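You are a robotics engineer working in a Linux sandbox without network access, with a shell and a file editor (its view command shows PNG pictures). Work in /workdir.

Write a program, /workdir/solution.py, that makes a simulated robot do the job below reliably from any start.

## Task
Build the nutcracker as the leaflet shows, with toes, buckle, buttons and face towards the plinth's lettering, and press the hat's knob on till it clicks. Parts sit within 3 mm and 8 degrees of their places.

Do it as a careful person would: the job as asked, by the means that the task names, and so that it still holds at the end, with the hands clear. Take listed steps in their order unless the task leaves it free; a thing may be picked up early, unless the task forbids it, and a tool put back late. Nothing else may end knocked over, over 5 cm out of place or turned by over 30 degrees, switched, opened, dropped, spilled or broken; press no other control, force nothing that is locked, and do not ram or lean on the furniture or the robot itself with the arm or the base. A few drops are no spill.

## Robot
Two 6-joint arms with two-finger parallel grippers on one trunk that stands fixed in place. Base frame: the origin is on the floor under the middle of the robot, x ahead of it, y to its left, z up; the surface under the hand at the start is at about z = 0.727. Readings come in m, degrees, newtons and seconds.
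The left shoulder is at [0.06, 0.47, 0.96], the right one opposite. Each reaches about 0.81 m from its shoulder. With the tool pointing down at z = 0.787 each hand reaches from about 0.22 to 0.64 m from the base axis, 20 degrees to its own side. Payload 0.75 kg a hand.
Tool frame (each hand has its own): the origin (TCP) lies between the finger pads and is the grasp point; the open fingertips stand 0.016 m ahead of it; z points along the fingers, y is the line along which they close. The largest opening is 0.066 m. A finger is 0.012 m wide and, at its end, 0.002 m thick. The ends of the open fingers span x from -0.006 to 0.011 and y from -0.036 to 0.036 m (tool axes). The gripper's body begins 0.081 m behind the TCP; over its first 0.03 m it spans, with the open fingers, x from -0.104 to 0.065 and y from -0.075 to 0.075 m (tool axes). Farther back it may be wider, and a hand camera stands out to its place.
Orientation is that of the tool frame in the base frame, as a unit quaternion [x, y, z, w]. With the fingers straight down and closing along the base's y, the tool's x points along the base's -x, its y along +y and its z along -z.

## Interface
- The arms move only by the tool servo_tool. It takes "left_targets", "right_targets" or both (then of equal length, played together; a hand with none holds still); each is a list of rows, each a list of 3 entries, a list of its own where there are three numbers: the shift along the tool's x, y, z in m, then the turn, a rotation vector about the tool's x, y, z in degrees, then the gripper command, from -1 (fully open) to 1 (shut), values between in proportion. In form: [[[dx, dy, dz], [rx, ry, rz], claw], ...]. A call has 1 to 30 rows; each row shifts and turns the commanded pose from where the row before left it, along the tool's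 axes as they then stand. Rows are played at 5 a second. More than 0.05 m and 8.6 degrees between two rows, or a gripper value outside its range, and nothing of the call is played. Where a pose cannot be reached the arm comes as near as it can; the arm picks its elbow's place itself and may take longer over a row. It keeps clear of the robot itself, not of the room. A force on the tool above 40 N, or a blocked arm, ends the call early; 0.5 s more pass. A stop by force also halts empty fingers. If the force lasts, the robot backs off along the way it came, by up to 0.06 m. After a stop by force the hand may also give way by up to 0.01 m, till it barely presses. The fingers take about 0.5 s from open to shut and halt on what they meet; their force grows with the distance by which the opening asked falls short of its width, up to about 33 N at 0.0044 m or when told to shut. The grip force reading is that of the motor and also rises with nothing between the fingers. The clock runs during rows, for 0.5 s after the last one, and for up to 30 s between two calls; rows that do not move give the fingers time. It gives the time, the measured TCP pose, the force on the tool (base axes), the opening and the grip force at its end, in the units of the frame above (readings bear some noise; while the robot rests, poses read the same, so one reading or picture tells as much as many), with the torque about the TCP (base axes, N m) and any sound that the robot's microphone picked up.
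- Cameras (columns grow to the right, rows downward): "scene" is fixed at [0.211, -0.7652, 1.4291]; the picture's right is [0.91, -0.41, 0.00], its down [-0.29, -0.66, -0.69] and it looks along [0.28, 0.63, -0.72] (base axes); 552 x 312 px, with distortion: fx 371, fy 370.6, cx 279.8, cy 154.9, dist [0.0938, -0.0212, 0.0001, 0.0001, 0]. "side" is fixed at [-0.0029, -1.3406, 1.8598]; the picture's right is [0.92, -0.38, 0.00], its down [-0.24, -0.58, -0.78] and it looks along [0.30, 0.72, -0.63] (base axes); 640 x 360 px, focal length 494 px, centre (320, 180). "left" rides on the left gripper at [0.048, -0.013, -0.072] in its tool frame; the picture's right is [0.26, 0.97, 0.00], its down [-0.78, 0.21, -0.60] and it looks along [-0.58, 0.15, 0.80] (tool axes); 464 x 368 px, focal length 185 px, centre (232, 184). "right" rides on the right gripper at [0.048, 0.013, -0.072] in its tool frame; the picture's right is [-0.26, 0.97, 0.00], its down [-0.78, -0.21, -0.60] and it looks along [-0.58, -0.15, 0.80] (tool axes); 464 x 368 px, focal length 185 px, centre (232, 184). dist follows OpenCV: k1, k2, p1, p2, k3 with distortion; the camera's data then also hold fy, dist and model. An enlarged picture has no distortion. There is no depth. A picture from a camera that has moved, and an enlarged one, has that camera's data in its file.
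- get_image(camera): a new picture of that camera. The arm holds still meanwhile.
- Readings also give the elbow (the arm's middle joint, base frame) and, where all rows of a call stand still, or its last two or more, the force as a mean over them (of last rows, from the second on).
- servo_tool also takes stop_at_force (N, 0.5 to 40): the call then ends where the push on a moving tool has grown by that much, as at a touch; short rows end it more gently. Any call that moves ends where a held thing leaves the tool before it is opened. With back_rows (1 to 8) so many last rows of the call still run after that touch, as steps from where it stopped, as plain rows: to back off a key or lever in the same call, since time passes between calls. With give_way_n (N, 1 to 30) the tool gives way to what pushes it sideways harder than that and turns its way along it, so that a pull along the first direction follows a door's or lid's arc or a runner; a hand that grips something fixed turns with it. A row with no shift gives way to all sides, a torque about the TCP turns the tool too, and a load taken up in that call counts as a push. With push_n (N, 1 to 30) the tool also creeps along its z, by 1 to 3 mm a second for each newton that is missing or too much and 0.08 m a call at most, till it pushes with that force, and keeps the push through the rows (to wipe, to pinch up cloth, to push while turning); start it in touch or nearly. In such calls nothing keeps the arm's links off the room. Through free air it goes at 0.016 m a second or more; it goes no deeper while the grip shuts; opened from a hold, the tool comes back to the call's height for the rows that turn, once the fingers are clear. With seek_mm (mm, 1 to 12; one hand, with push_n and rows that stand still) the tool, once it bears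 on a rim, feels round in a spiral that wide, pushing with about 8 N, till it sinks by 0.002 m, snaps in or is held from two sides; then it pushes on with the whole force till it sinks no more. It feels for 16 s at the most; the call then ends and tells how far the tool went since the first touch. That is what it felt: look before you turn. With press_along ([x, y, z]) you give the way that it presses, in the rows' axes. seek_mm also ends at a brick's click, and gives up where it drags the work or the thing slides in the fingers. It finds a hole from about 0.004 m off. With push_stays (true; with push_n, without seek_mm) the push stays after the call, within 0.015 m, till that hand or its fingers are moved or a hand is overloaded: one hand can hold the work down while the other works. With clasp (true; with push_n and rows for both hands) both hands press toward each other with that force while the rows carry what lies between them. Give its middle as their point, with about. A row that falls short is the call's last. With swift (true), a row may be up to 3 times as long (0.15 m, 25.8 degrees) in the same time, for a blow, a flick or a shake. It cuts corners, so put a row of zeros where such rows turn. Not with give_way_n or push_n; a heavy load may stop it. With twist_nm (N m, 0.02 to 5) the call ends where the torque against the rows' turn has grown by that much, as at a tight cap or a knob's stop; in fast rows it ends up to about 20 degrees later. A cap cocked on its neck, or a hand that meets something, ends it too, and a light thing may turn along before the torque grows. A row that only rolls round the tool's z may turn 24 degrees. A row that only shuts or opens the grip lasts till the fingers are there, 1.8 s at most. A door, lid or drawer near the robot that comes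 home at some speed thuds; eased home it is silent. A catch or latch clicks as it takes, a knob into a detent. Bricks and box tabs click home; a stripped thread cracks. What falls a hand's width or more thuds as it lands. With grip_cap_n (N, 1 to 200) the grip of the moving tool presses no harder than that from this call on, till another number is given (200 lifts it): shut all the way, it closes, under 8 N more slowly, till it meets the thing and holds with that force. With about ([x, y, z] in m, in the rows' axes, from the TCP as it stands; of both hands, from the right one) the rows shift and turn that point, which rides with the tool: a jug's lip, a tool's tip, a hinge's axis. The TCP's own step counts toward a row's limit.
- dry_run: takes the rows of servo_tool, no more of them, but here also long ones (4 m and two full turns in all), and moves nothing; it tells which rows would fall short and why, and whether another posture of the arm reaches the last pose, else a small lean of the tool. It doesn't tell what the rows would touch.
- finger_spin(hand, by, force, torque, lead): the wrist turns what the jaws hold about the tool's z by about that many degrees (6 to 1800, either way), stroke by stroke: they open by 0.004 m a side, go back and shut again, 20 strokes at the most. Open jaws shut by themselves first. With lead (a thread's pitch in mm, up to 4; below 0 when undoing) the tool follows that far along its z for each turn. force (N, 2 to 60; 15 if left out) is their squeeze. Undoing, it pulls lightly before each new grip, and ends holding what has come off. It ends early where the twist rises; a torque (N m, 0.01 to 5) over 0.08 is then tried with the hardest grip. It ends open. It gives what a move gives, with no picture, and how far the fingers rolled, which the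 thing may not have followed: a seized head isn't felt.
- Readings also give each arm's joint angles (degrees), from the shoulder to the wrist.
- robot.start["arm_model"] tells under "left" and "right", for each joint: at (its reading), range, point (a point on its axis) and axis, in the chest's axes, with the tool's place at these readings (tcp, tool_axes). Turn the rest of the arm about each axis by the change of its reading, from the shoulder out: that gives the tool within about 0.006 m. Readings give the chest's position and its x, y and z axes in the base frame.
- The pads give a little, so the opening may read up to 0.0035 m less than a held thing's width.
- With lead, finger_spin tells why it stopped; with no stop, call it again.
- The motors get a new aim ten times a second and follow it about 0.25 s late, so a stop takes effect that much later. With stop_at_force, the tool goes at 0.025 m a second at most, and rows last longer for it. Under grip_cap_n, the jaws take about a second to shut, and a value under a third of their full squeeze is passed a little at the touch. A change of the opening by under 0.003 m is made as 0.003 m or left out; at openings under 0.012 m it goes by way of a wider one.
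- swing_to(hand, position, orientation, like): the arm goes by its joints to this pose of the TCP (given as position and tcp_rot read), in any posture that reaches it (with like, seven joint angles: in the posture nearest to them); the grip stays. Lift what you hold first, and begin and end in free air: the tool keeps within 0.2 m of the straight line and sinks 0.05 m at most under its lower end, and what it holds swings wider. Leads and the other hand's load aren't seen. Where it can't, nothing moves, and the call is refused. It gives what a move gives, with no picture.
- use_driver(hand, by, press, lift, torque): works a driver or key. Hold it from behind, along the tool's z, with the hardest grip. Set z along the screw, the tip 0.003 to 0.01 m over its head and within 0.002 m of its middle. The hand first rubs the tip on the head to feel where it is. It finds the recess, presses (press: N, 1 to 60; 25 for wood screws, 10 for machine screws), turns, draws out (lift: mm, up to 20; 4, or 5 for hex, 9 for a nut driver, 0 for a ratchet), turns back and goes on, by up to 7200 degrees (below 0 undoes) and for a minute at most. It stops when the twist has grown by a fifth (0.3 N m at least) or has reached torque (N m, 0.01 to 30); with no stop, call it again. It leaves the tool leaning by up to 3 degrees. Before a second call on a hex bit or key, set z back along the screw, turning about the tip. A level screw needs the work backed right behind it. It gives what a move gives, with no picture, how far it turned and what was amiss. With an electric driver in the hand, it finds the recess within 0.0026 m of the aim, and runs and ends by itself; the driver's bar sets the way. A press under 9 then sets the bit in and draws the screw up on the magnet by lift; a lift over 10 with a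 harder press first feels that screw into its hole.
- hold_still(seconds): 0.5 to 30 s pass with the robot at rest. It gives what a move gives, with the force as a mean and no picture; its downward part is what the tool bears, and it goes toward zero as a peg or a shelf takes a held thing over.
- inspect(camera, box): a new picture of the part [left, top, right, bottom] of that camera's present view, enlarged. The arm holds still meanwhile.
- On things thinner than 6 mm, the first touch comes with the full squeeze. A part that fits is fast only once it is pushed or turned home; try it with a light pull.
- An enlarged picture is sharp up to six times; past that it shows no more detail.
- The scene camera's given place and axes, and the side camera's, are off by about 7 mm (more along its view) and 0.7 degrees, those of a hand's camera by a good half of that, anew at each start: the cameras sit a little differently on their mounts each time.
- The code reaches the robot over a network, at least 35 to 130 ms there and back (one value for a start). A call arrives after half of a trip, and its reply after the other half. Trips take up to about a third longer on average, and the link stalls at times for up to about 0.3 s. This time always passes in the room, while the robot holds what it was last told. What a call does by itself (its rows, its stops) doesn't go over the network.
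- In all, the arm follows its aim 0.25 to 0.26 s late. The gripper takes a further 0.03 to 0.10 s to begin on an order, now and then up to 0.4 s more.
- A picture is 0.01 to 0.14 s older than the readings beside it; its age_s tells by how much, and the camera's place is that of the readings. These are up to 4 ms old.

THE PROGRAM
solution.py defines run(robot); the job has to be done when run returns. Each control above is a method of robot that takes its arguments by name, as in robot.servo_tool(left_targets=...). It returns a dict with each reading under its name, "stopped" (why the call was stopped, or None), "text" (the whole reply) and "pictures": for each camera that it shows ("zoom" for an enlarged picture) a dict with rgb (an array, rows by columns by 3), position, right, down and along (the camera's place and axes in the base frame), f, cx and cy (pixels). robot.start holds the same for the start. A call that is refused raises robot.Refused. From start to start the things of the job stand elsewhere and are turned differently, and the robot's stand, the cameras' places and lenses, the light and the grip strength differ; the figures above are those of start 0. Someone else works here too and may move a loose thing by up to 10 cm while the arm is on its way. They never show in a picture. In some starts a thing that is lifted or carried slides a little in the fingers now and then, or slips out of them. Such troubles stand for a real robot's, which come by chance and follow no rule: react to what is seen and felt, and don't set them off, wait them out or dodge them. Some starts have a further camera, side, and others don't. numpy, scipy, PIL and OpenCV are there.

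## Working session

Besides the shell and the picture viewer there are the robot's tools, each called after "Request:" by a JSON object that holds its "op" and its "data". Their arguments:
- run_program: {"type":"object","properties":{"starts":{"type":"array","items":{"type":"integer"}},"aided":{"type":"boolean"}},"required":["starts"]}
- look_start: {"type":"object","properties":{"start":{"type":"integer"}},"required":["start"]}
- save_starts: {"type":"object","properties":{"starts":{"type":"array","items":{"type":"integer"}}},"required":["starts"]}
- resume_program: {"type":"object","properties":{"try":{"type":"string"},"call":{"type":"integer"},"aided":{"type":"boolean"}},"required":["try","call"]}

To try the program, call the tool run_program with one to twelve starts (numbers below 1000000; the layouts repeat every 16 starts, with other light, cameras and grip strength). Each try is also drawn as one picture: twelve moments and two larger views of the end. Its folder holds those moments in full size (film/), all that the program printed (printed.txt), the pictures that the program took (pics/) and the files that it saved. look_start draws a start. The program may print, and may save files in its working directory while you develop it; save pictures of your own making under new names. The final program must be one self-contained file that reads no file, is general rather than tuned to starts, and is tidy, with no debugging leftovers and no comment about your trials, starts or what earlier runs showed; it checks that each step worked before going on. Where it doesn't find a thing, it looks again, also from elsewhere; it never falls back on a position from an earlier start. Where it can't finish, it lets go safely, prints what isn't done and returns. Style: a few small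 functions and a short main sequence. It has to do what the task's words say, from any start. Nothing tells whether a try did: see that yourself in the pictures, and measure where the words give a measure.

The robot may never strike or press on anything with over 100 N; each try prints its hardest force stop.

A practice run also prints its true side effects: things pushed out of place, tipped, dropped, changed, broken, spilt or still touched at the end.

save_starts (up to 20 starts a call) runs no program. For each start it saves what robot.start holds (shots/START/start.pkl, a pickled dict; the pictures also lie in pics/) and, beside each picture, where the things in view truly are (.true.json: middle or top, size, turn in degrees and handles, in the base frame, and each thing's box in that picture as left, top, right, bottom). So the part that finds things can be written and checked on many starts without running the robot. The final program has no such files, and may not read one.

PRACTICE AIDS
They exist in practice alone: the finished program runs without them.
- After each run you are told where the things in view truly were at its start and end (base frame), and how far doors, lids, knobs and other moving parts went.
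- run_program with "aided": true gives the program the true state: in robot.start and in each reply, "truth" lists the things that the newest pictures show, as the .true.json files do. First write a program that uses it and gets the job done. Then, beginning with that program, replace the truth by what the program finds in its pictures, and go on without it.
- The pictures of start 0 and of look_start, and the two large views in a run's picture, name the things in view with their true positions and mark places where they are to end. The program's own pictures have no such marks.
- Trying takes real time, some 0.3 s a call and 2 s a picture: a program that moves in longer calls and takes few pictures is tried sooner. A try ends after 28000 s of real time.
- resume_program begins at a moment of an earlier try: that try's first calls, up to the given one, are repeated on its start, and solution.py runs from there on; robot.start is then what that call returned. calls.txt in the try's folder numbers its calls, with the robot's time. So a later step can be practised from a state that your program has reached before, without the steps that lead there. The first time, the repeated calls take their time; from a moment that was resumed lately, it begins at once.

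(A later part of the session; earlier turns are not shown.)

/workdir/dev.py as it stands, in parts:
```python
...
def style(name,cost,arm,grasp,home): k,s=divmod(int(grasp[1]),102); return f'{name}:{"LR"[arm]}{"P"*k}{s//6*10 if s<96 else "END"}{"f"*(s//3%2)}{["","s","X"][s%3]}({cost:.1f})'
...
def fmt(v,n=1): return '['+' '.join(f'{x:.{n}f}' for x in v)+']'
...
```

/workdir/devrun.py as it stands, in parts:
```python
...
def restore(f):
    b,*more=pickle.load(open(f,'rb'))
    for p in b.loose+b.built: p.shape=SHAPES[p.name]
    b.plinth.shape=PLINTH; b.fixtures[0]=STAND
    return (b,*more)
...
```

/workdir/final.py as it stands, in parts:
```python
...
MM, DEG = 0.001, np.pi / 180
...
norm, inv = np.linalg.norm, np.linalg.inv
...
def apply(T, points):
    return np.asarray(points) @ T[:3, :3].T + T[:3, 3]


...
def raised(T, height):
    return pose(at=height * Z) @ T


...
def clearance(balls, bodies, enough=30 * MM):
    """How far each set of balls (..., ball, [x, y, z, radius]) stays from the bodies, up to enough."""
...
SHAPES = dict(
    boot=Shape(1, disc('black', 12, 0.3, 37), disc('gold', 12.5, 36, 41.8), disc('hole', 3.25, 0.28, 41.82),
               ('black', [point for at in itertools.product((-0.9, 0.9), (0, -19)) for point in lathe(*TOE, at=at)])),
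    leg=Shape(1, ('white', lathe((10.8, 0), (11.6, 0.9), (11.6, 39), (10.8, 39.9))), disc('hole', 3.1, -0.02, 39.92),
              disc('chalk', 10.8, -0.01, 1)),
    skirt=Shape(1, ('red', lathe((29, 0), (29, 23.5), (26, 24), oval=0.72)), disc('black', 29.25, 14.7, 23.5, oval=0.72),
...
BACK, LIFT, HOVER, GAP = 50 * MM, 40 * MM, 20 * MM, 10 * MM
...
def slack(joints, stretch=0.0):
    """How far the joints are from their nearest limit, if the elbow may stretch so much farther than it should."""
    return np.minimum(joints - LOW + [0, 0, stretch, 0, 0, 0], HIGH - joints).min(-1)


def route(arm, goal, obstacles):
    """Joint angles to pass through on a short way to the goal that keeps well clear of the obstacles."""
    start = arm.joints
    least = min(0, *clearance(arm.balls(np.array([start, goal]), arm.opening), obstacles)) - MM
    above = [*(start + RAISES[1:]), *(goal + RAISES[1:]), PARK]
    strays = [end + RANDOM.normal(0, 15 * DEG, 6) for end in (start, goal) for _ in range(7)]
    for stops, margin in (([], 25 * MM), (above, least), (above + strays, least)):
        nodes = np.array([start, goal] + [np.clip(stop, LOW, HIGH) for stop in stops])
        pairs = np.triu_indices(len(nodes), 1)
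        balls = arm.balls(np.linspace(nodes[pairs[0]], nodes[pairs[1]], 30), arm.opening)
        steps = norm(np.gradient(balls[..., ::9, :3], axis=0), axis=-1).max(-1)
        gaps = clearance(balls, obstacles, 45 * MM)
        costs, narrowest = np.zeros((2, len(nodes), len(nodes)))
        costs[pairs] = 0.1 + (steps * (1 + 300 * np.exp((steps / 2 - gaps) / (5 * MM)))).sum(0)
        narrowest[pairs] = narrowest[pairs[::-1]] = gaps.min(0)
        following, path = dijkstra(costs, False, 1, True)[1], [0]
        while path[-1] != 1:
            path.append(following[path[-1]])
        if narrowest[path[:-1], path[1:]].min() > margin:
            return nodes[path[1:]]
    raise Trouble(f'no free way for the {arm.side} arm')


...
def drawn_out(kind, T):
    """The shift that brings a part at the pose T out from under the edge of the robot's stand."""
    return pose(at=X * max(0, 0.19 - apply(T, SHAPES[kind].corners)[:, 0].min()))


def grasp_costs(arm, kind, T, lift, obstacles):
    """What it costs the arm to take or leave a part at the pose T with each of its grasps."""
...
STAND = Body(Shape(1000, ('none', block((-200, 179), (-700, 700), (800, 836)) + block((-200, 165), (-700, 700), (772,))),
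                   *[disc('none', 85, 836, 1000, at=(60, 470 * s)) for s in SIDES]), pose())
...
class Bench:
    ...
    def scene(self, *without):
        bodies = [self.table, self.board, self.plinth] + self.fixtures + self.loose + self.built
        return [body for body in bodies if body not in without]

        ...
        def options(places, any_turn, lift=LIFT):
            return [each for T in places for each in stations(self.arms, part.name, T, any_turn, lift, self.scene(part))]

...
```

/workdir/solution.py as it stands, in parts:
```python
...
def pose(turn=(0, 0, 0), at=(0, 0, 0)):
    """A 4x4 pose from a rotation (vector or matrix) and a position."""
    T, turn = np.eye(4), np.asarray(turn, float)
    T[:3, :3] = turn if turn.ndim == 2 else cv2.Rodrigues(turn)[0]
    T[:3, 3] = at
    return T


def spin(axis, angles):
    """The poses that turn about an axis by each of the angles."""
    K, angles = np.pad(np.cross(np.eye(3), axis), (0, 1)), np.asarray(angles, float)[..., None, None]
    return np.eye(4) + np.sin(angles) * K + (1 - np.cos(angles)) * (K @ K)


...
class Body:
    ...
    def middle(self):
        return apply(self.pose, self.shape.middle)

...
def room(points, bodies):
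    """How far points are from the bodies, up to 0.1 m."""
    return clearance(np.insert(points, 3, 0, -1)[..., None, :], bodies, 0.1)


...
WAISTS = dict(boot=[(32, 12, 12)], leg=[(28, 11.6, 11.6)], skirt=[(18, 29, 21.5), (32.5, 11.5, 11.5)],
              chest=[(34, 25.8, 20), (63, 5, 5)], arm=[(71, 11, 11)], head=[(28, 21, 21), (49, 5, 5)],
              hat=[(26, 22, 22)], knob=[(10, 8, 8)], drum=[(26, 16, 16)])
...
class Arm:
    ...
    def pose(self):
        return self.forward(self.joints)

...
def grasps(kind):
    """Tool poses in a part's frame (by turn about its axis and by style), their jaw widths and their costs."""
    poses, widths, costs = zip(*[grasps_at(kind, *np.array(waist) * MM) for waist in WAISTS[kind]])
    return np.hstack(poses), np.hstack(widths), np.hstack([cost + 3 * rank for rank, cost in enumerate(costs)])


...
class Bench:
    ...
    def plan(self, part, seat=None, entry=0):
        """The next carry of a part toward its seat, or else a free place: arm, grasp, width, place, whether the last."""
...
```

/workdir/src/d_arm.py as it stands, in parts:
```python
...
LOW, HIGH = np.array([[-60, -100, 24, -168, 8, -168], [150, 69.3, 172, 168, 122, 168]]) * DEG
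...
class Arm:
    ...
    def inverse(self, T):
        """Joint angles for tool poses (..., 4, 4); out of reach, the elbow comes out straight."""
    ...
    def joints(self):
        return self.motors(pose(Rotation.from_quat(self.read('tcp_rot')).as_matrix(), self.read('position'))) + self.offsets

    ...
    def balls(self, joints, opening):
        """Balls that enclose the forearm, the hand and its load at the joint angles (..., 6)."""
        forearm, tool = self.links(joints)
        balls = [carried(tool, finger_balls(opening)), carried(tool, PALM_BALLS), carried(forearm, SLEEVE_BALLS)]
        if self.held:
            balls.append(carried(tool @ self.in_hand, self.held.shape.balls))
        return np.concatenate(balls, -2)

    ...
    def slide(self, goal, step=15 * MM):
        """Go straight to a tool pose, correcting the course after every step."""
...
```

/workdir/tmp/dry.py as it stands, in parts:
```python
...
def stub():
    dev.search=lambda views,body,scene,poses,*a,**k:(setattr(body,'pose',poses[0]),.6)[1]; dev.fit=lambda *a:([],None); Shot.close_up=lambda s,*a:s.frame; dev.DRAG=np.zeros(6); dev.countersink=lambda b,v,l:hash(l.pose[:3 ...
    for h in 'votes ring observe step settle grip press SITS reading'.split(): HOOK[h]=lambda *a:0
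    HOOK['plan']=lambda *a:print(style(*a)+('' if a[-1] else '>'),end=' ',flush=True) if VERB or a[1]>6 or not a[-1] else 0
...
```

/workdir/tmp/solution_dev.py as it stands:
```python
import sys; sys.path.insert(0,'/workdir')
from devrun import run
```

View /workdir/tmp/o.jpg

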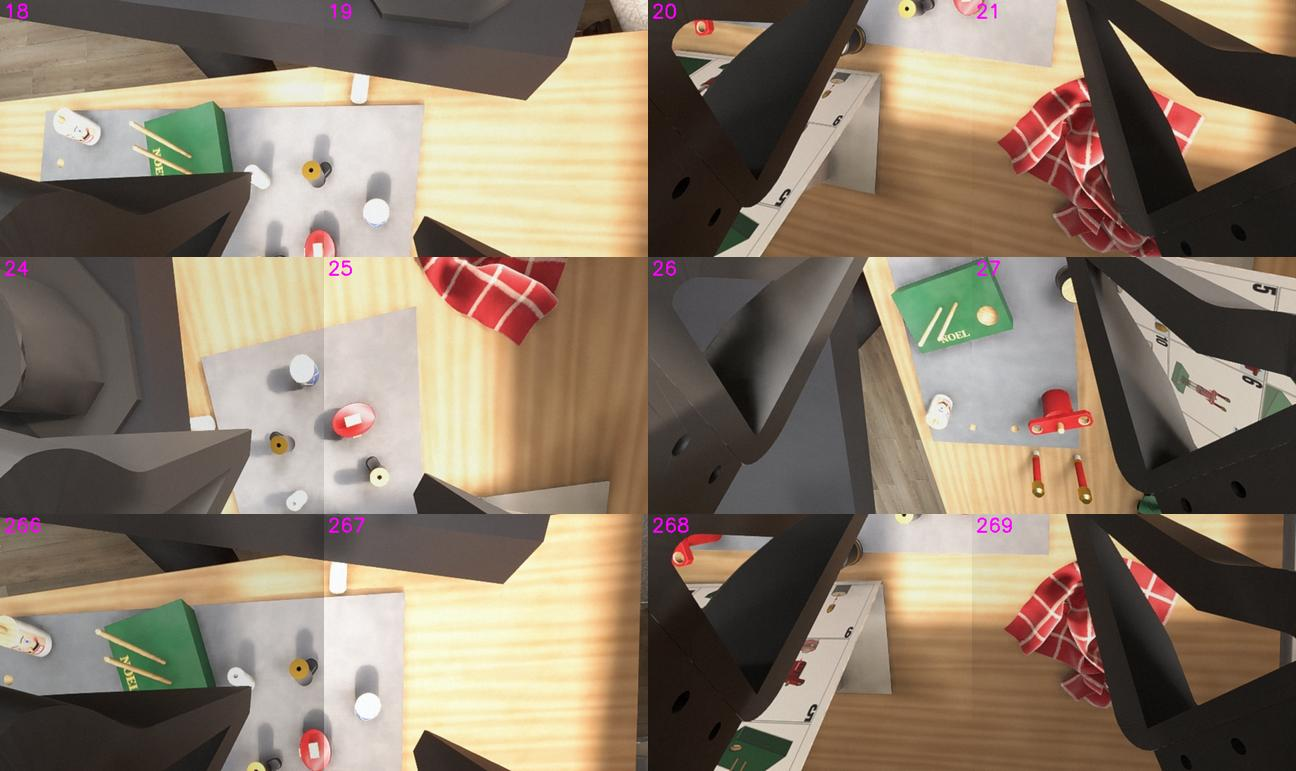

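```bash
cd /workdir && cp tmp/solution_dev.py solution.py; cat tmp/drop.py; cat > tmp/u1.py <<'E'
from devrun import *
b=restore('runs/036_start216/state176.pkl')[0]
S=pose(at=(.012,0,-.009))
for p in b.loose+[b.board,b.plinth]: p.pose=S@p.pose
leg=min([p for p in b.loose if p.name=='leg'],key=lambda p:p.middle[0])
print(fmt(b.board.pose[:3,3],3))
for W in ([(28,11.6,11.6)],[(28,11.6,11.6),(8,11.6,11.6)]):
  WAISTS['leg']=W; grasps.cache_clear()
  for s in (1,-1):
    for x in (.169,.16,.15,.14):
        leg.pose=pose(Z*.1,(x,.402,b.board.pose[2,3]-.0004))@spin(Y,s*np.pi/2)@pose(at=-leg.shape.middle)
        print(len(W),s,x,round(room(leg.corners,[b.board]).min()*1000),end=' ')
        try: b.plan(leg,b.plinth.pose@pose(at=(.014,.01,.072)),.053)
        except Trouble as e: print(e)
E
./py tmp/u1.py
```

```text
"""drop.py seed0 seed1: picture-free test of taking up a part that lies anyhow"""
import sys; A=list(map(int,sys.argv[1:3])); sys.argv=sys.argv[:1]+['-v']
import dry,dev
from dry import *
stub(); dev.plausibility=lambda *a:1; P=[]; HOOK['plan']=lambda *a:P.append(style(*a).split(':')[1])
def case(seed):
    rng=np.random.default_rng(seed); st=rng.choice([0,1,18,19,4,5,*range(22,32)]); b,R=world(int(st),1,seed); k=seed%12
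    for _ in range(k):
        kind,base,seat,e=b.step; p=min([p for p in b.loose if p.name==kind],key=lambda p:norm(p.middle-b.plinth.middle)); p.pose=base.pose@seat; b.loose.remove(p); b.built.append(p)
    kind=b.step[0]; ps=sorted([p for p in b.loose if p.name==kind],key=lambda p:norm(p.middle-b.plinth.middle)); p=ps[0]; m=p.middle
    for q in ps[1:]: q.name='x'
    W=restings(kind); w=rng.integers(len(W))
    while True:
        x=m+(b.plinth.middle-m)*rng.random()+rng.normal(0,.05,3); x[2]=1.2
        p.pose=pose(at=x)@W[w][rng.integers(len(W[w]))]
        near=cast([b.table,b.board,b.plinth],x,np.array([[1e-6,1e-6,-1.]]))[0][0]; p.pose=raised(p.pose,-1/near)
        l=apply(inv(b.board.pose),p.middle)
        if clearance(carried(raised(p.pose,.0025),p.shape.balls),b.scene(p))>0 and l[1]>-.175 and l[2]<.08 and room(b.plinth.middle*[1,1,0]+p.middle[2]*Z,[p])>0: break
    return b,R,p,f'{seed} L{st%16} {kind} t{np.degrees(np.arccos(np.clip(p.pose[2,2],-1,1))):.0f} {fmt(p.middle[:2],2)} pl{fmt(apply(inv(b.plinth.pose),p.middle)*1000,0)}'
if __name__=='__main__':
  for seed in range(*A):
    b,R,p,txt=case(seed); P.clear()
    if p.pose[2,2]>float(os.environ.get('UP',2)): continue
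    try: add_part(b); print('ok',txt,*P,flush=True)
    except Trouble as e: print('BAD',txt,*P,e,flush=True)
[0.387 0.201 0.738]
1 1 0.169 -4 no grasp takes the leg to its place
1 1 0.16 5 no grasp takes the leg to its place
1 1 0.15 15 no grasp takes the leg to its place
1 1 0.14 24 no grasp takes the leg to its place
1 -1 0.169 -4 no grasp takes the leg to its place
1 -1 0.16 5 no grasp takes the leg to its place
1 -1 0.15 15 no grasp takes the leg to its place
1 -1 0.14 24 no grasp takes the leg to its place
2 1 0.169 -4 no grasp takes the leg to its place
2 1 0.16 5 no grasp takes the leg to its place
2 1 0.15 15 no grasp takes the leg to its place
2 1 0.14 24 no grasp takes the leg to its place
2 -1 0.169 -4 no grasp takes the leg to its place
2 -1 0.16 5 no grasp takes the leg to its place
2 -1 0.15 15 no grasp takes the leg to its place
2 -1 0.14 24 no grasp takes the leg to its place
```

```bash
cd /workdir && cat > tmp/u1.py <<'E'
from devrun import *
b=restore('runs/036_start216/state176.pkl')[0]
S=pose(at=(.018,0,-.009))
for p in b.loose+[b.board,b.plinth]: p.pose=S@p.pose
leg=min([p for p in b.loose if p.name=='leg'],key=lambda p:p.middle[0])
for _ in range(3):
    kind,base,seat,e=b.step; p=min([p for p in b.loose if p.name==kind],key=lambda p:norm(p.middle-b.plinth.middle)); p.pose=base.pose@seat; b.loose.remove(p); b.built.append(p)
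def put(x,s,yaw=.1): leg.pose=pose(Z*yaw,(x,.402,b.board.pose[2,3]-.0004))@spin(Y,s*np.pi/2)@pose(at=-leg.shape.middle)
if __name__=='__main__':
  for W in ([(28,11.6,11.6)],[(12,11.6,11.6)],[(18,11.6,11.6)]):
    WAISTS['leg']=W; grasps.cache_clear(); put(.169,-1); print(W,room(leg.corners,[b.board]).min())
    poses,widths,own=grasps('leg'); a=b.arms[0]; T=leg.pose
    for i,j in zip(*np.nonzero(np.isfinite(own))):
        t=T@poses[i,j]
        if t[2,2]<0 and abs(t[2,1])<.1 and t[0,2]<-.2 and j%3==1:
            q=a.inverse(t); B=a.balls(q,widths[i,j]+GAP)
            print(style('',0,0,(i,j),0),fmt(q/DEG,0),round(slack(q)/DEG),[(o.name or k,round(float(clearance(B,[o]))*1000)) for k,o in enumerate(b.scene(leg)) if clearance(B,[o])<.004])
E
./py tmp/u1.py
```

```text
[(28, 11.6, 11.6)] 0.002065330743789673
:L110s(0.0) [20 15 157 18 28 -172] -4 [(3, -32)]
:L110fs(0.0) [19 16 155 18 28 8] 17 [(3, -25)]
:L120s(0.0) [16 21 150 17 38 -174] -6 [(3, -20)]
:L120fs(0.0) [16 22 149 17 38 5] 23 [(3, -13)]
:L130s(0.0) [14 28 143 16 48 -176] -8 [(3, -9)]
:L130fs(0.0) [13 29 142 16 48 4] 30 [('board', 2), (3, -12)]
:L140s(0.0) [12 35 137 15 58 -177] -9 [('board', 4), (3, 1)]
:L140fs(0.0) [11 36 136 15 58 3] 33 [(0, -12), ('board', -24), (3, 3), ('drum', 4)]
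:L150s(0.0) [10 42 130 15 67 -178] -10 [(0, -3), ('board', -15)]
:L150fs(0.0) [10 43 129 15 67 2] 26 [(0, -39), ('board', -30), ('skirt', -8), ('drum', -8)]
[(12, 11.6, 11.6)] 0.002065330743789673
:L110s(0.0) [18 16 154 16 30 -171] -3 [('board', 3), (3, -16)]
:L110fs(0.0) [17 17 152 15 30 9] 20 [('board', 2), (3, -10)]
:L120s(0.0) [15 22 147 15 41 -174] -6 [('board', 1), (3, -4)]
:L120fs(0.0) [14 23 146 15 41 6] 26 [('board', 0), (3, -9)]
:L130s(0.0) [12 28 140 15 51 -175] -7 [('board', 1)]
:L130fs(0.0) [12 30 139 14 51 5] 33 [('board', -1), (3, 1)]
:L140s(0.0) [11 35 134 14 61 -176] -8 [('board', -1)]
:L140fs(0.0) [10 37 132 14 60 4] 33 [(0, -12), ('board', -24), ('drum', -6)]
:L150s(0.0) [9 42 127 14 70 -177] -9 [(0, -3), ('board', -15)]
:L150fs(0.0) [9 44 126 14 70 3] 26 [(0, -39), ('board', -30), ('skirt', -8), ('drum', -11)]
[(18, 11.6, 11.6)] 0.002065330743789673
:L110s(0.0) [19 15 155 17 29 -171] -3 [(3, -22)]
:L110fs(0.0) [18 17 154 16 29 8] 18 [(3, -16)]
:L120s(0.0) [15 21 148 16 40 -174] -6 [(3, -10)]
:L120fs(0.0) [15 23 147 15 40 6] 25 [('board', 3), (3, -9)]
:L130s(0.0) [13 28 142 15 50 -176] -8 [('board', 3), (3, 1)]
:L130fs(0.0) [12 29 140 15 50 4] 32 [('board', 1), (3, -5)]
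:L140s(0.0) [11 35 135 15 60 -177] -9 [('board', 1)]
:L140fs(0.0) [11 36 134 14 60 3] 33 [(0, -12), ('board', -24), ('drum', -2)]
:L150s(0.0) [10 42 128 14 69 -177] -9 [(0, -3), ('board', -15)]
:L150fs(0.0) [10 44 127 14 69 3] 26 [(0, -39), ('board', -30), ('skirt', -8), ('drum', -8)]
```

```bash
cd /workdir && cat > solution.py <<'E'
import sys; sys.path.insert(0,'/workdir')
import kin
def run(robot):
    out=[]
    for s in (0.5,1,3,10,20):
        robot.hold_still(seconds=s); T=robot.get_image(camera='left')['truth']+robot.get_image(camera='right')['truth']
        out+=[(t['centre'],t['tilt']) for t in T if t['name'].endswith('leg') and t['centre'][0]<.26][:1]
    print(out)
E
```

```text
(no output)
```

Request:
{"op": "run_program", "data": {"starts": [232,248,264,280,296,312,328], "aided": true}}

```text
start 232: the program ran to its end; ended at 38 s after 15 calls; force stops 0; side effects: none; picture: runs/039_start232/film.png
truly, at the start (base frame, m): green plinth middle [0.339, 0.186, 0.801], turned 27.0 degrees; black boot middle [0.294, 0.382, 0.759], turned -115.0 degrees; white leg middle [0.323, 0.298, 0.758], turned -32.0 degrees; black boot middle [0.436, 0.354, 0.759], turned -142.0 degrees; white leg middle [0.181, 0.405, 0.758], turned 15.0 degrees; belted coat skirt middle [0.397, 0.417, 0.756], turned 21.0 degrees; red chest middle [0.535, 0.023, 0.772], turned 28.0 degrees; red arm middle [0.605, -0.129, 0.765], turned -21.0 degrees; red arm middle [0.525, -0.138, 0.765], turned -33.0 degrees; painted head middle [0.326, -0.038, 0.764], turned 139.0 degrees; tall black hat middle [0.521, 0.257, 0.763], turned -93.0 degrees; blue drum middle [0.329, 0.474, 0.756], turned 36.0 degrees; gold hat knob middle [0.553, 0.106,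 0.746], turned 176.0 degrees; grey project board middle [0.383, 0.2, 0.732], turned -78.0 degrees
truly, at the end (base frame, m): green plinth middle [0.347, 0.188, 0.801], turned 26.0 degrees; black boot middle [0.305, 0.385, 0.759], turned -116.0 degrees; white leg middle [0.334, 0.3, 0.759], turned -33.0 degrees; black boot middle [0.447, 0.354, 0.759], turned -143.0 degrees; white leg middle [0.164, 0.407, 0.737], turned 96.0 degrees; belted coat skirt middle [0.41, 0.418, 0.756], turned 19.0 degrees; red chest middle [0.54, 0.021, 0.772], turned 27.0 degrees; red arm middle [0.605, -0.129, 0.765], turned -21.0 degrees; red arm middle [0.525, -0.138, 0.765], turned -33.0 degrees; painted head middle [0.33, -0.035, 0.765], turned 137.0 degrees; tall black hat middle [0.531, 0.255, 0.763], turned -94.0 degrees; blue drum middle [0.342, 0.476, 0.756], turned 35.0 degrees; gold hat knob middle [0.61, 0.11, 0.735], turned -160.0 degrees; grey project board middle [0.392, 0.201, 0.732], turned -79.0 degrees
[([0.181, 0.405, 0.758], 9), ([0.182, 0.405, 0.758], 10), ([0.183, 0.406, 0.758], 12), ([0.164, 0.407, 0.737], 90), ([0.164, 0.407, 0.737], 90)]

start 248: the program ran to its end; ended at 39 s after 15 calls; force stops 0; side effects: none; picture: runs/039_start248/film.png
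truly, at the start (base frame, m): green plinth middle [0.336, 0.188, 0.797], turned 27.0 degrees; black boot middle [0.29, 0.383, 0.756], turned -115.0 degrees; white leg middle [0.32, 0.299, 0.755], turned -31.0 degrees; black boot middle [0.433, 0.355, 0.756], turned -142.0 degrees; white leg middle [0.178, 0.405, 0.754], turned 2.0 degrees; belted coat skirt middle [0.394, 0.419, 0.752], turned 21.0 degrees; red chest middle [0.533, 0.024, 0.768], turned 29.0 degrees; red arm middle [0.604, -0.128, 0.762], turned -21.0 degrees; red arm middle [0.524, -0.138, 0.762], turned -33.0 degrees; painted head middle [0.324, -0.036, 0.761], turned 139.0 degrees; tall black hat middle [0.518, 0.259, 0.759], turned -93.0 degrees; blue drum middle [0.325, 0.475, 0.753], turned 36.0 degrees; gold hat knob middle [0.551, 0.107, 0.743], turned 176.0 degrees; grey project board middle [0.38, 0.201, 0.729], turned -77.0 degrees
truly, at the end (base frame, m): green plinth middle [0.339, 0.188, 0.797], turned 27.0 degrees; black boot middle [0.294, 0.384, 0.756], turned -115.0 degrees; white leg middle [0.324, 0.3, 0.755], turned -32.0 degrees; black boot middle [0.436, 0.356, 0.756], turned -142.0 degrees; white leg middle [0.18, 0.407, 0.754], turned 2.0 degrees; belted coat skirt middle [0.398, 0.419, 0.752], turned 20.0 degrees; red chest middle [0.535, 0.024, 0.768], turned 28.0 degrees; red arm middle [0.604, -0.128, 0.762], turned -21.0 degrees; red arm middle [0.524, -0.138, 0.762], turned -33.0 degrees; painted head middle [0.325, -0.036, 0.761], turned 138.0 degrees; tall black hat middle [0.521, 0.259, 0.759], turned -93.0 degrees; blue drum middle [0.329, 0.476, 0.753], turned 36.0 degrees; gold hat knob middle [0.553, 0.107, 0.743], turned 176.0 degrees; grey project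 board middle [0.383, 0.202, 0.729], turned -78.0 degrees
[([0.178, 0.406, 0.754], 3), ([0.178, 0.406, 0.754], 3), ([0.178, 0.406, 0.754], 4), ([0.179, 0.406, 0.754], 5), ([0.18, 0.407, 0.754], 7)]

start 264: the program ran to its end; ended at 39 s after 15 calls; force stops 0; side effects: none; picture: runs/039_start264/film.png
truly, at the start (base frame, m): green plinth middle [0.335, 0.188, 0.803], turned 27.0 degrees; black boot middle [0.289, 0.383, 0.761], turned -115.0 degrees; white leg middle [0.319, 0.299, 0.761], turned -31.0 degrees; black boot middle [0.431, 0.356, 0.761], turned -142.0 degrees; white leg middle [0.206, 0.402, 0.751], turned 81.0 degrees; belted coat skirt middle [0.393, 0.419, 0.758], turned 21.0 degrees; red chest middle [0.532, 0.025, 0.774], turned 29.0 degrees; red arm middle [0.604, -0.128, 0.767], turned -21.0 degrees; red arm middle [0.524, -0.138, 0.767], turned -33.0 degrees; painted head middle [0.323, -0.036, 0.767], turned 139.0 degrees; tall black hat middle [0.517, 0.26, 0.765], turned -93.0 degrees; blue drum middle [0.324, 0.476, 0.758], turned 36.0 degrees; gold hat knob middle [0.552, 0.108, 0.748], turned 173.0 degrees; grey project board middle [0.379, 0.202, 0.734], turned -77.0 degrees
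truly, at the end (base frame, m): green plinth middle [0.335, 0.188, 0.803], turned 27.0 degrees; black boot middle [0.289, 0.383, 0.761], turned -115.0 degrees; white leg middle [0.319, 0.299, 0.761], turned -31.0 degrees; black boot middle [0.431, 0.356, 0.761], turned -142.0 degrees; white leg middle [0.206, 0.402, 0.751], turned 81.0 degrees; belted coat skirt middle [0.393, 0.419, 0.758], turned 21.0 degrees; red chest middle [0.532, 0.025, 0.774], turned 29.0 degrees; red arm middle [0.604, -0.128, 0.767], turned -21.0 degrees; red arm middle [0.524, -0.138, 0.767], turned -33.0 degrees; painted head middle [0.323, -0.036, 0.767], turned 139.0 degrees; tall black hat middle [0.517, 0.26, 0.765], turned -93.0 degrees; blue drum middle [0.324, 0.476, 0.758], turned 36.0 degrees; gold hat knob middle [0.552, 0.108, 0.748], turned 173.0 degrees; grey project board middle [0.379, 0.202, 0.734], turned -77.0 degrees
[([0.206, 0.402, 0.751], 90), ([0.206, 0.402, 0.751], 90), ([0.206, 0.402, 0.751], 90), ([0.206, 0.402, 0.751], 90), ([0.206, 0.402, 0.751], 90)]

start 280: the program ran to its end; ended at 38 s after 15 calls; force stops 0; side effects: none; picture: runs/039_start280/film.png
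truly, at the start (base frame, m): green plinth middle [0.335, 0.188, 0.812], turned 27.0 degrees; black boot middle [0.289, 0.384, 0.77], turned -115.0 degrees; white leg middle [0.319, 0.3, 0.769], turned -31.0 degrees; black boot middle [0.431, 0.356, 0.77], turned -142.0 degrees; white leg middle [0.223, 0.405, 0.76], turned 85.0 degrees; belted coat skirt middle [0.393, 0.42, 0.767], turned 21.0 degrees; red chest middle [0.532, 0.025, 0.783], turned 29.0 degrees; red arm middle [0.604, -0.128, 0.776], turned -21.0 degrees; red arm middle [0.524, -0.138, 0.776], turned -33.0 degrees; painted head middle [0.323, -0.036, 0.775], turned 139.0 degrees; tall black hat middle [0.517, 0.26, 0.774], turned -93.0 degrees; blue drum middle [0.324, 0.476, 0.767], turned 36.0 degrees; gold hat knob middle [0.552, 0.108, 0.757], turned 174.0 degrees; grey project board middle [0.379, 0.202, 0.743], turned -77.0 degrees; nutcracker leaflet middle [0.713, 0.131, 0.87], turned -76.0 degrees; red napkin middle [0.588, 0.655, 0.751], its own corners [[0.612, 0.696, 0.738], [0.691, 0.642, 0.742], [0.606, 0.514, 0.738], [0.474, 0.749, 0.739]], 38% lying open
truly, at the end (base frame, m): green plinth middle [0.335, 0.188, 0.812], turned 27.0 degrees; black boot middle [0.289, 0.384, 0.77], turned -115.0 degrees; white leg middle [0.319, 0.3, 0.769], turned -31.0 degrees; black boot middle [0.431, 0.356, 0.77], turned -142.0 degrees; white leg middle [0.223, 0.405, 0.76], turned 85.0 degrees; belted coat skirt middle [0.393, 0.42, 0.767], turned 21.0 degrees; red chest middle [0.532, 0.025, 0.783], turned 29.0 degrees; red arm middle [0.604, -0.128, 0.776], turned -21.0 degrees; red arm middle [0.524, -0.138, 0.776], turned -33.0 degrees; painted head middle [0.323, -0.036, 0.775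], turned 139.0 degrees; tall black hat middle [0.517, 0.26, 0.774], turned -93.0 degrees; blue drum middle [0.324, 0.476, 0.767], turned 36.0 degrees; gold hat knob middle [0.552, 0.108, 0.757], turned 174.0 degrees; grey project board middle [0.379, 0.202, 0.743], turned -77.0 degrees; nutcracker leaflet middle [0.713, 0.131, 0.87], turned -76.0 degrees; red napkin middle [0.588, 0.655, 0.751], its own corners [[0.612, 0.696, 0.738], [0.691, 0.642, 0.742], [0.606, 0.514, 0.738], [0.474, 0.749, 0.739]], 38% lying open
[([0.223, 0.405, 0.76], 90), ([0.223, 0.405, 0.76], 90), ([0.223, 0.405, 0.76], 90), ([0.223, 0.405, 0.76], 90), ([0.223, 0.405, 0.76], 90)]

start 296: the program ran to its end; ended at 39 s after 15 calls; force stops 0; side effects: none; picture: runs/039_start296/film.png
truly, at the start (base frame, m): green plinth middle [0.335, 0.188, 0.802], turned 27.0 degrees; black boot middle [0.289, 0.383, 0.76], turned -115.0 degrees; white leg middle [0.319, 0.299, 0.759], turned -31.0 degrees; black boot middle [0.432, 0.356, 0.76], turned -142.0 degrees; white leg middle [0.21, 0.42, 0.75], turned -65.0 degrees; belted coat skirt middle [0.393, 0.419, 0.757], turned 21.0 degrees; red chest middle [0.532, 0.025, 0.773], turned 29.0 degrees; red arm middle [0.604, -0.128, 0.766], turned -21.0 degrees; red arm middle [0.524, -0.138, 0.766], turned -33.0 degrees; painted head middle [0.323, -0.036, 0.765], turned 139.0 degrees; tall black hat middle [0.517, 0.259, 0.764], turned -93.0 degrees; blue drum middle [0.324, 0.476, 0.757], turned 36.0 degrees; gold hat knob middle [0.6, 0.12, 0.735], turned -148.0 degrees; grey project board middle [0.379, 0.202, 0.733], turned -77.0 degrees; nutcracker leaflet middle [0.713, 0.131, 0.86], turned -76.0 degrees
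truly, at the end (base frame, m): green plinth middle [0.335, 0.188, 0.802], turned 27.0 degrees; black boot middle [0.289, 0.383, 0.76], turned -115.0 degrees; white leg middle [0.319, 0.299, 0.759], turned -31.0 degrees; black boot middle [0.432, 0.356, 0.76], turned -142.0 degrees; white leg middle [0.21, 0.42, 0.75], turned -65.0 degrees; belted coat skirt middle [0.393, 0.419, 0.757], turned 21.0 degrees; red chest middle [0.532, 0.025, 0.773], turned 29.0 degrees; red arm middle [0.604, -0.128, 0.766], turned -21.0 degrees; red arm middle [0.524, -0.138, 0.766], turned -33.0 degrees; painted head middle [0.323, -0.036, 0.765], turned 139.0 degrees; tall black hat middle [0.517, 0.259, 0.764], turned -93.0 degrees; blue drum middle [0.324, 0.476, 0.757], turned 36.0 degrees; gold hat knob middle [0.6, 0.12, 0.735], turned -148.0 degrees; grey project board middle [0.379, 0.202, 0.733], turned -77.0 degrees; nutcracker leaflet middle [0.713, 0.131, 0.86], turned -76.0 degrees
[([0.21, 0.42, 0.75], 90), ([0.21, 0.42, 0.75], 90), ([0.21, 0.42, 0.75], 90), ([0.21, 0.42, 0.75], 90), ([0.21, 0.42, 0.75], 90)]

start 312: the program ran to its end; ended at 39 s after 15 calls; force stops 0; side effects: none; picture: runs/039_start312/film.png
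truly, at the start (base frame, m): green plinth middle [0.335, 0.188, 0.813], turned 27.0 degrees; black boot middle [0.289, 0.384, 0.772], turned -115.0 degrees; white leg middle [0.319, 0.3, 0.771], turned -31.0 degrees; black boot middle [0.431, 0.356, 0.772], turned -142.0 degrees; white leg middle [0.19, 0.407, 0.771], turned 14.0 degrees; belted coat skirt middle [0.393, 0.42, 0.768], turned 21.0 degrees; red chest middle [0.532, 0.025, 0.784], turned 29.0 degrees; red arm middle [0.604, -0.128, 0.778], turned -21.0 degrees; red arm middle [0.524, -0.138, 0.778], turned -33.0 degrees; painted head middle [0.323, -0.036, 0.777], turned 139.0 degrees; tall black hat middle [0.517, 0.26, 0.776], turned -93.0 degrees; blue drum middle [0.324, 0.476, 0.769], turned 36.0 degrees; gold hat knob middle [0.548, 0.109, 0.759], turned 176.0 degrees; grey project board middle [0.379, 0.202, 0.745], turned -77.0 degrees
truly, at the end (base frame, m): green plinth middle [0.335, 0.188, 0.813], turned 27.0 degrees; black boot middle [0.289, 0.384, 0.772], turned -115.0 degrees; white leg middle [0.319, 0.3, 0.771], turned -31.0 degrees; black boot middle [0.431, 0.356, 0.772], turned -142.0 degrees; white leg middle [0.19, 0.407, 0.771], turned 14.0 degrees; belted coat skirt middle [0.393, 0.42, 0.768], turned 21.0 degrees; red chest middle [0.532, 0.025, 0.784], turned 29.0 degrees; red arm middle [0.604, -0.128, 0.778], turned -21.0 degrees; red arm middle [0.524, -0.138, 0.778], turned -33.0 degrees; painted head middle [0.323, -0.036, 0.777], turned 139.0 degrees; tall black hat middle [0.517, 0.26, 0.776], turned -93.0 degrees; blue drum middle [0.324, 0.476, 0.769], turned 36.0 degrees; gold hat knob middle [0.548, 0.109, 0.759], turned 176.0 degrees; grey project board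 middle [0.379, 0.202, 0.745], turned -77.0 degrees
[([0.19, 0.407, 0.771], 0), ([0.19, 0.407, 0.771], 0), ([0.19, 0.407, 0.771], 0), ([0.19, 0.407, 0.771], 0), ([0.19, 0.407, 0.771], 0)]

start 328: the program ran to its end; ended at 38 s after 15 calls; force stops 0; side effects: none; picture: runs/039_start328/film.png
truly, at the start (base frame, m): green plinth middle [0.335, 0.188, 0.81], turned 27.0 degrees; black boot middle [0.289, 0.383, 0.768], turned -115.0 degrees; white leg middle [0.319, 0.299, 0.767], turned -31.0 degrees; black boot middle [0.431, 0.356, 0.768], turned -142.0 degrees; white leg middle [0.208, 0.403, 0.758], turned 83.0 degrees; belted coat skirt middle [0.393, 0.419, 0.765], turned 21.0 degrees; red chest middle [0.532, 0.025, 0.781], turned 29.0 degrees; red arm middle [0.604, -0.128, 0.774], turned -21.0 degrees; red arm middle [0.524, -0.138, 0.774], turned -33.0 degrees; painted head middle [0.323, -0.036, 0.773], turned 139.0 degrees; tall black hat middle [0.517, 0.26, 0.772], turned -93.0 degrees; blue drum middle [0.324, 0.476, 0.765], turned 36.0 degrees; gold hat knob middle [0.552, 0.108, 0.755], turned 174.0 degrees; grey project board middle [0.379, 0.202, 0.741], turned -77.0 degrees; nutcracker leaflet middle [0.713, 0.131, 0.868], turned -76.0 degrees
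truly, at the end (base frame, m): green plinth middle [0.335, 0.188, 0.81], turned 27.0 degrees; black boot middle [0.289, 0.383, 0.768], turned -115.0 degrees; white leg middle [0.319, 0.299, 0.767], turned -31.0 degrees; black boot middle [0.431, 0.356, 0.768], turned -142.0 degrees; white leg middle [0.208, 0.403, 0.758], turned 83.0 degrees; belted coat skirt middle [0.393, 0.419, 0.765], turned 21.0 degrees; red chest middle [0.532, 0.025, 0.781], turned 29.0 degrees; red arm middle [0.604, -0.128, 0.774], turned -21.0 degrees; red arm middle [0.524, -0.138, 0.774], turned -33.0 degrees; painted head middle [0.323, -0.036, 0.773], turned 139.0 degrees; tall black hat middle [0.517, 0.26, 0.772], turned -93.0 degrees; blue drum middle [0.324, 0.476, 0.765], turned 36.0 degrees; gold hat knob middle [0.552, 0.108, 0.755], turned 174.0 degrees; grey project board middle [0.379, 0.202, 0.741], turned -77.0 degrees; nutcracker leaflet middle [0.713, 0.131, 0.868], turned -76.0 degrees
[([0.208, 0.403, 0.758], 90), ([0.208, 0.403, 0.758], 90), ([0.208, 0.403, 0.758], 90), ([0.208, 0.403, 0.758], 90), ([0.208, 0.403, 0.758], 90)]
```

```bash
cd /workdir && cp tmp/solution_dev.py solution.py && cat > tmp/e.py <<'E'
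import sys; sys.path.insert(0,'tmp'); from ed import ed
ed('e', ("def drawn_out", "def grasp_costs"), '''def drawn_out(kind, T):
    """How far a part at the pose T has to go up, and then ahead, to come out from under the robot's stand."""
    corners = apply(T, SHAPES[kind].corners)
    ahead, headroom = 0.19 - corners[:, 0].min(), STAND.corners[:, 2].min() - corners[:, 2].max()
    return (ahead > 0) * (ahead * X + np.clip(headroom - 4 * MM, 0, 16 * MM) * Z)


''', "[drawn_out(kind, T) @ raised(T, lift * k) @ poses", "[pose(at=drawn_out(kind, T) + lift * k * Z) @ T @ poses")
ed('i', """    arm.slide(drawn_out(part.name, part.pose) @ arm.pose, 6 * MM)
""", """    for shift in drawn_out(part.name, part.pose) * [Z, X]:
        arm.slide(pose(at=shift) @ arm.pose, 6 * MM)
""")
E
./py tmp/e.py; cat > tmp/u2.py <<'E'
from u1 import *
print(b.arms[0].limits/DEG)
for W in (8,10,12,14,16,18):
    WAISTS['leg']=[(W,11.6,11.6)]; grasps.cache_clear()
    for x,dx in ((.169,0),(.164,-.006)):
      b.board.pose=pose(at=dx*X)@b.board.pose
      for yaw in (0.1,.2):
        put(x,-1,yaw); c=grasp_costs(b.arms[0],'leg',leg.pose,LIFT,b.scene(leg))
        print(W,x,yaw,round(room(leg.corners,[b.board]).min()*1000,1),[style('',c[i,j],0,(i,j),0)+f't{i}' for i,j in zip(*np.nonzero(np.isfinite(c)))])
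      b.board.pose=pose(at=-dx*X)@b.board.pose
E
./py tmp/u2.py
```

```text
[[-175. -104.    2. -175. -105. -175.]
 [ 175.   70.  178.  175.  126.  175.]]
8 0.169 0.1 2.1 [':L120X(21.6)t17']
8 0.169 0.2 3.0 []
8 0.164 0.1 1.1 []
8 0.164 0.2 2.0 []
10 0.169 0.1 2.1 [':L120X(20.7)t17']
10 0.169 0.2 3.0 []
10 0.164 0.1 1.1 []
10 0.164 0.2 2.0 []
12 0.169 0.1 2.1 []
12 0.169 0.2 3.0 []
12 0.164 0.1 1.1 []
12 0.164 0.2 2.0 []
14 0.169 0.1 2.1 [':L130s(15.5)t17', ':L130X(13.1)t17']
14 0.169 0.2 3.0 []
14 0.164 0.1 1.1 [':L130s(15.5)t17', ':L130X(16.1)t17']
14 0.164 0.2 2.0 []
16 0.169 0.1 2.1 [':L130s(8.8)t17', ':L130X(13.1)t17']
16 0.169 0.2 3.0 [':L130s(15.6)t17', ':L130X(13.5)t17']
16 0.164 0.1 1.1 [':L130X(25.7)t17']
16 0.164 0.2 2.0 []
18 0.169 0.1 2.1 [':L130X(31.9)t16', ':L130s(5.7)t17', ':L130X(11.1)t17', ':L140X(26.7)t17']
18 0.169 0.2 3.0 [':L130X(19.6)t17']
18 0.164 0.1 1.1 []
18 0.164 0.2 2.0 []
```

```bash
cd /workdir && grep -n "slack(\|LOW\b\|HIGH\b" src/*.py tmp/dry.py simworld.py | cut -c1-190
```

```text
src/d_arm.py:6:LOW, HIGH = np.array([[-60, -100, 24, -168, 8, -168], [150, 69.3, 172, 168, 122, 168]]) * DEG
src/e_planning.py:14:def slack(joints, stretch=0.0):
src/e_planning.py:16:    return np.minimum(joints - LOW + [0, 0, stretch, 0, 0, 0], HIGH - joints).min(-1)
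src/e_planning.py:26:        nodes = np.array([start, goal] + [np.clip(stop, LOW, HIGH) for stop in stops])
src/e_planning.py:49:    joints = joints[(slack(joints) > 0) & (joints[:, 2] > 35 * DEG) & (np.abs(joints[:, 3]) < 110 * DEG)]
src/e_planning.py:98:    usable = np.isfinite(own) & (slack(joints).min(0) > 0) & (np.ptp(joints, axis=0).max(-1) < 70 * DEG)
src/e_planning.py:103:    strain = 2 * np.exp(-slack(joints[:, usable], -5 * DEG).min(0) / (8 * DEG))
src/i_handling.py:75:    return (slack(joints, 5 * DEG) > -2 * DEG) & (clearance(hand, bench.scene(arm.held)) > -MM)
tmp/dry.py:15:        Q=np.array(Q); s.low=min(getattr(s,'low',9),slack(Q).min()); s.t+=len(rows)*.2+.6
```

```bash
cd /workdir && cat > tmp/e.py <<'E'
import sys; sys.path.insert(0,'tmp'); from ed import ed
ed('d', "[[-60, -100, 24, -168, 8, -168], [150, 69.3, 172, 168, 122, 168]]", "[[-60, -100, 24, -168, 8, -172], [150, 69.3, 172, 168, 123.5, 172]]")
ed('e', ("def slack", "def route"), '''def slack(arm, joints, stretch=0.0):
    """How far the motors are from their nearest limit, if the elbow may stretch so much farther than it should."""
    motors = joints - arm.offsets
    return np.minimum(motors - LOW + [0, 0, stretch, 0, 0, 0], HIGH - motors).min(-1)


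''', "np.clip(stop, LOW, HIGH)", "np.clip(stop, LOW + arm.offsets, HIGH + arm.offsets)",
"(slack(joints) > 0)", "(slack(arm, joints) > 0)", "(slack(joints).min", "(slack(arm, joints).min", "slack(joints[:, usable]", "slack(arm, joints[:, usable]")
ed('i', "slack(joints, 5", "slack(arm, joints, 5")
ed('tmp/dry.py', "slack(Q).min()", "slack(a,Q+a.offsets).min()")
E
./py tmp/e.py; ./py tmp/u2.py | cut -c1-200
```

```text
[[-175. -104.    2. -175. -105. -175.]
 [ 175.   70.  178.  175.  126.  175.]]
8 0.169 0.1 2.1 [':L120X(21.2)t17', ':L120X(30.3)t18']
8 0.169 0.2 3.0 []
8 0.164 0.1 1.1 []
8 0.164 0.2 2.0 []
10 0.169 0.1 2.1 [':L120X(20.3)t17']
10 0.169 0.2 3.0 [':L130X(23.4)t18']
10 0.164 0.1 1.1 []
10 0.164 0.2 2.0 [':L130X(23.5)t18']
12 0.169 0.1 2.1 [':L130X(23.4)t18']
12 0.169 0.2 3.0 [':L130s(17.3)t18', ':L130X(15.0)t18']
12 0.164 0.1 1.1 [':L130X(23.4)t18']
12 0.164 0.2 2.0 [':L130X(23.4)t18']
14 0.169 0.1 2.1 [':L130s(14.9)t17', ':L130X(12.5)t17', ':L130s(17.2)t18', ':L130X(14.5)t18']
14 0.169 0.2 3.0 [':L130s(11.1)t18', ':L130X(12.8)t18']
14 0.164 0.1 1.1 [':L130s(14.9)t17', ':L130X(15.5)t17', ':L130X(22.7)t18']
14 0.164 0.2 2.0 []
16 0.169 0.1 2.1 [':L130s(8.2)t17', ':L130X(12.5)t17', ':L130s(8.2)t18', ':L130X(12.9)t18']
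16 0.169 0.2 3.0 [':L130s(15.0)t17', ':L130X(12.9)t17', ':L130X(14.1)t18', ':L140X(16.1)t18']
16 0.164 0.1 1.1 [':L130X(25.1)t17', ':L130X(28.1)t18']
16 0.164 0.2 2.0 [':L140X(18.7)t18']
18 0.169 0.1 2.1 [':L130X(31.8)t16', ':L130s(5.1)t17', ':L130X(10.5)t17', ':L140X(25.9)t17', ':L130s(15.3)t18', ':L130X(11.8)t18', ':L140X(16.2)t18']
18 0.169 0.2 3.0 [':L130X(19.1)t17', ':L140s(9.0)t18', ':L140X(16.1)t18']
18 0.164 0.1 1.1 [':L140X(18.3)t18']
18 0.164 0.2 2.0 [':L140s(26.4)t18', ':L140X(16.2)t18']
```

```bash
cd /workdir && cat > tmp/e.py <<'E'
import sys; sys.path.insert(0,'tmp'); from ed import ed
ed('b', "leg=[(28, 11.6, 11.6)], skirt", "leg=[(28, 11.6, 11.6), (15, 11.6, 11.6)], skirt")
ed('f', """        start = options([raised(part.pose, -sunk)], False)[0][1]
""", """        (_, clear), (_, grazing) = options([raised(part.pose, play - sunk) for play in (0, 2.5 * MM)], False)
        start = np.minimum(clear, grazing + 20)
""")
E
./py tmp/e.py; cat > tmp/u3.py <<'E'
from u1 import *
for x,dx in ((.169,0),(.164,-.006),(.160,-.008),(.155,-.008)):
      b.board.pose=pose(at=dx*X)@b.board.pose
      for yaw in (0,.1,.2):
        put(x,-1,yaw); print(x,yaw,round(room(leg.corners,[b.board]).min()*1000,1),end=' '); t=time.time()
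        try: r=b.plan(leg,b.plinth.pose@pose(at=(.014,.01,.072)),.053); print(fmt(r[3][:3,2]),fmt(r[3][:3,3],2),round(time.time()-t))
        except Trouble as e: print(e)
      b.board.pose=pose(at=-dx*X)@b.board.pose
E
./py tmp/u3.py
```

```text
0.169 0 1.4 plan leg:LP130s(13.7) rest
[-0.8 -0.6 0.0] [0.41 0.06 0.75] 14
0.169 0.1 2.1 plan leg:LP130s(20.6) rest
[-0.7 -0.7 0.0] [0.41 0.06 0.75] 14
0.169 0.2 3.0 plan leg:LP130s(21.7) rest
[-0.6 -0.8 0.0] [0.40 0.06 0.75] 15
0.164 0 0.4 plan leg:LP130s(14.0) rest
[-0.8 -0.6 0.0] [0.40 0.06 0.75] 14
0.164 0.1 1.1 plan leg:LP130X(31.6) rest
[-0.7 -0.7 0.0] [0.40 0.06 0.75] 14
0.164 0.2 2.0 plan leg:LP140s(38.9) rest
[1.0 -0.1 0.0] [0.37 0.05 0.75] 15
0.16 0 2.3 plan leg:LP140s(34.4) rest
[0.9 0.3 0.0] [0.46 0.10 0.75] 15
0.16 0.1 3.0 plan leg:LP140s(38.9) rest
[0.9 0.4 0.0] [0.46 0.10 0.75] 14
0.16 0.2 4.0 plan leg:LP140X(32.3) rest
[-0.6 -0.8 0.0] [0.41 0.06 0.75] 15
0.155 0 7.2 plan leg:LP140X(28.9) rest
[0.9 0.3 0.0] [0.46 0.10 0.75] 14
0.155 0.1 7.9 plan leg:LP140X(31.0) rest
[0.9 0.4 0.0] [0.46 0.10 0.75] 17
0.155 0.2 8.8 plan leg:LP140X(45.3) rest
[-0.6 -0.8 0.0] [0.41 0.06 0.75] 16
```

```bash
cd /workdir && sed -i "s/'votes ring observe/'other lag votes ring observe/" tmp/dry.py; (./py tmp/dry.py 0 1 18 19 4 5 22 23 > tmp/da.txt 2>&1 &); timeout 570 ./py tmp/dry.py 24 25 26 27 28 29 30 31 > tmp/db.txt 2>&1; cat tmp/da.txt tmp/db.txt | cut -c1-300
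```

```text
0 L0: knob:R100s(13.4)> | t1534 n724 low0 cpu63
1 L1: knob:LENDs(16.8)> | t1569 n723 low1 cpu64
18 L2: chest:R30(5.6)> drum:L20(4.4)> | t1667 n775 low0 cpu64
19 L3: boot:L100fs(10.0)> boot:L50fs(4.8)> | t1624 n752 low0 cpu63
4 L4: drum:L40f(3.9)> | t1484 n700 low1 cpu54
5 L5: leg:L50s(5.3)> skirt:LP60(9.4)> head:R110f(7.1)> head:R50(3.4)> drum:L70s(7.7) | t1712 n817 low1 cpu92
22 L6: boot:L110fs(10.6)> | t1485 n698 low0 cpu58
23 L7: boot:L30f(4.2)> drum:L20(3.6)> | t1649 n766 low1 cpu55
24 L8: arm:R30(4.5)> knob:L100fs(15.3)> | t1550 n747 low1 cpu69
25 L9: chest:R20(3.4)> knob:R90fs(11.6)> | t1521 n730 low0 cpu70
26 L10: knob:R90fs(11.9)> drum:L20f(3.4)> | t1508 n731 low1 cpu65
27 L11: boot:L30f(3.5)> | t1437 n694 low1 cpu55
28 L12: head:R30(3.4)> | t1433 n689 low0 cpu58
29 L13: skirt:RP50s(10.3)> | t1558 n731 low0 cpu59
30 L14: leg:L120fs(7.5)> head:L110s(14.6)> | t1591 n766 low1 cpu88
31 L15: boot:L80fs(6.6)> skirt:LP60(8.5)> chest:R20(3.9)> | t1698 n795 low0 cpu68
```

```bash
cd /workdir && for r in runs/03[1-7]*; do s=${r##*start}; [ -f $r/log.txt ] && [ $((s%16)) = 1 ] && echo $s $(grep "plan knob" $r/log.txt); done; for r in runs/03[1-7]*; do s=${r##*start}; [ -f $r/log.txt ] && [ $((s%16)) = 14 ] && echo $s $(grep "plan head" $r/log.txt); done
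```

```text
145 plan knob:LENDfs(16.1) rest plan knob:L90fs(16.9) rest plan knob:L80s(5.3) home
161 plan knob:L90fs(13.4) rest plan knob:L70s(3.9) home
193 plan knob:L90fX(27.9) rest plan knob:L70s(4.0) home
225 plan knob:LENDfs(16.1) rest plan knob:L70s(3.7) home
142 plan head:L110X(23.8) rest plan head:R70fs(3.1) home plan head:R60s(2.1) home
174 plan head:L100X(25.7) rest plan head:L70fs(2.9) home
206 plan head:L110X(25.8) rest plan head:R70fs(4.2) home
```

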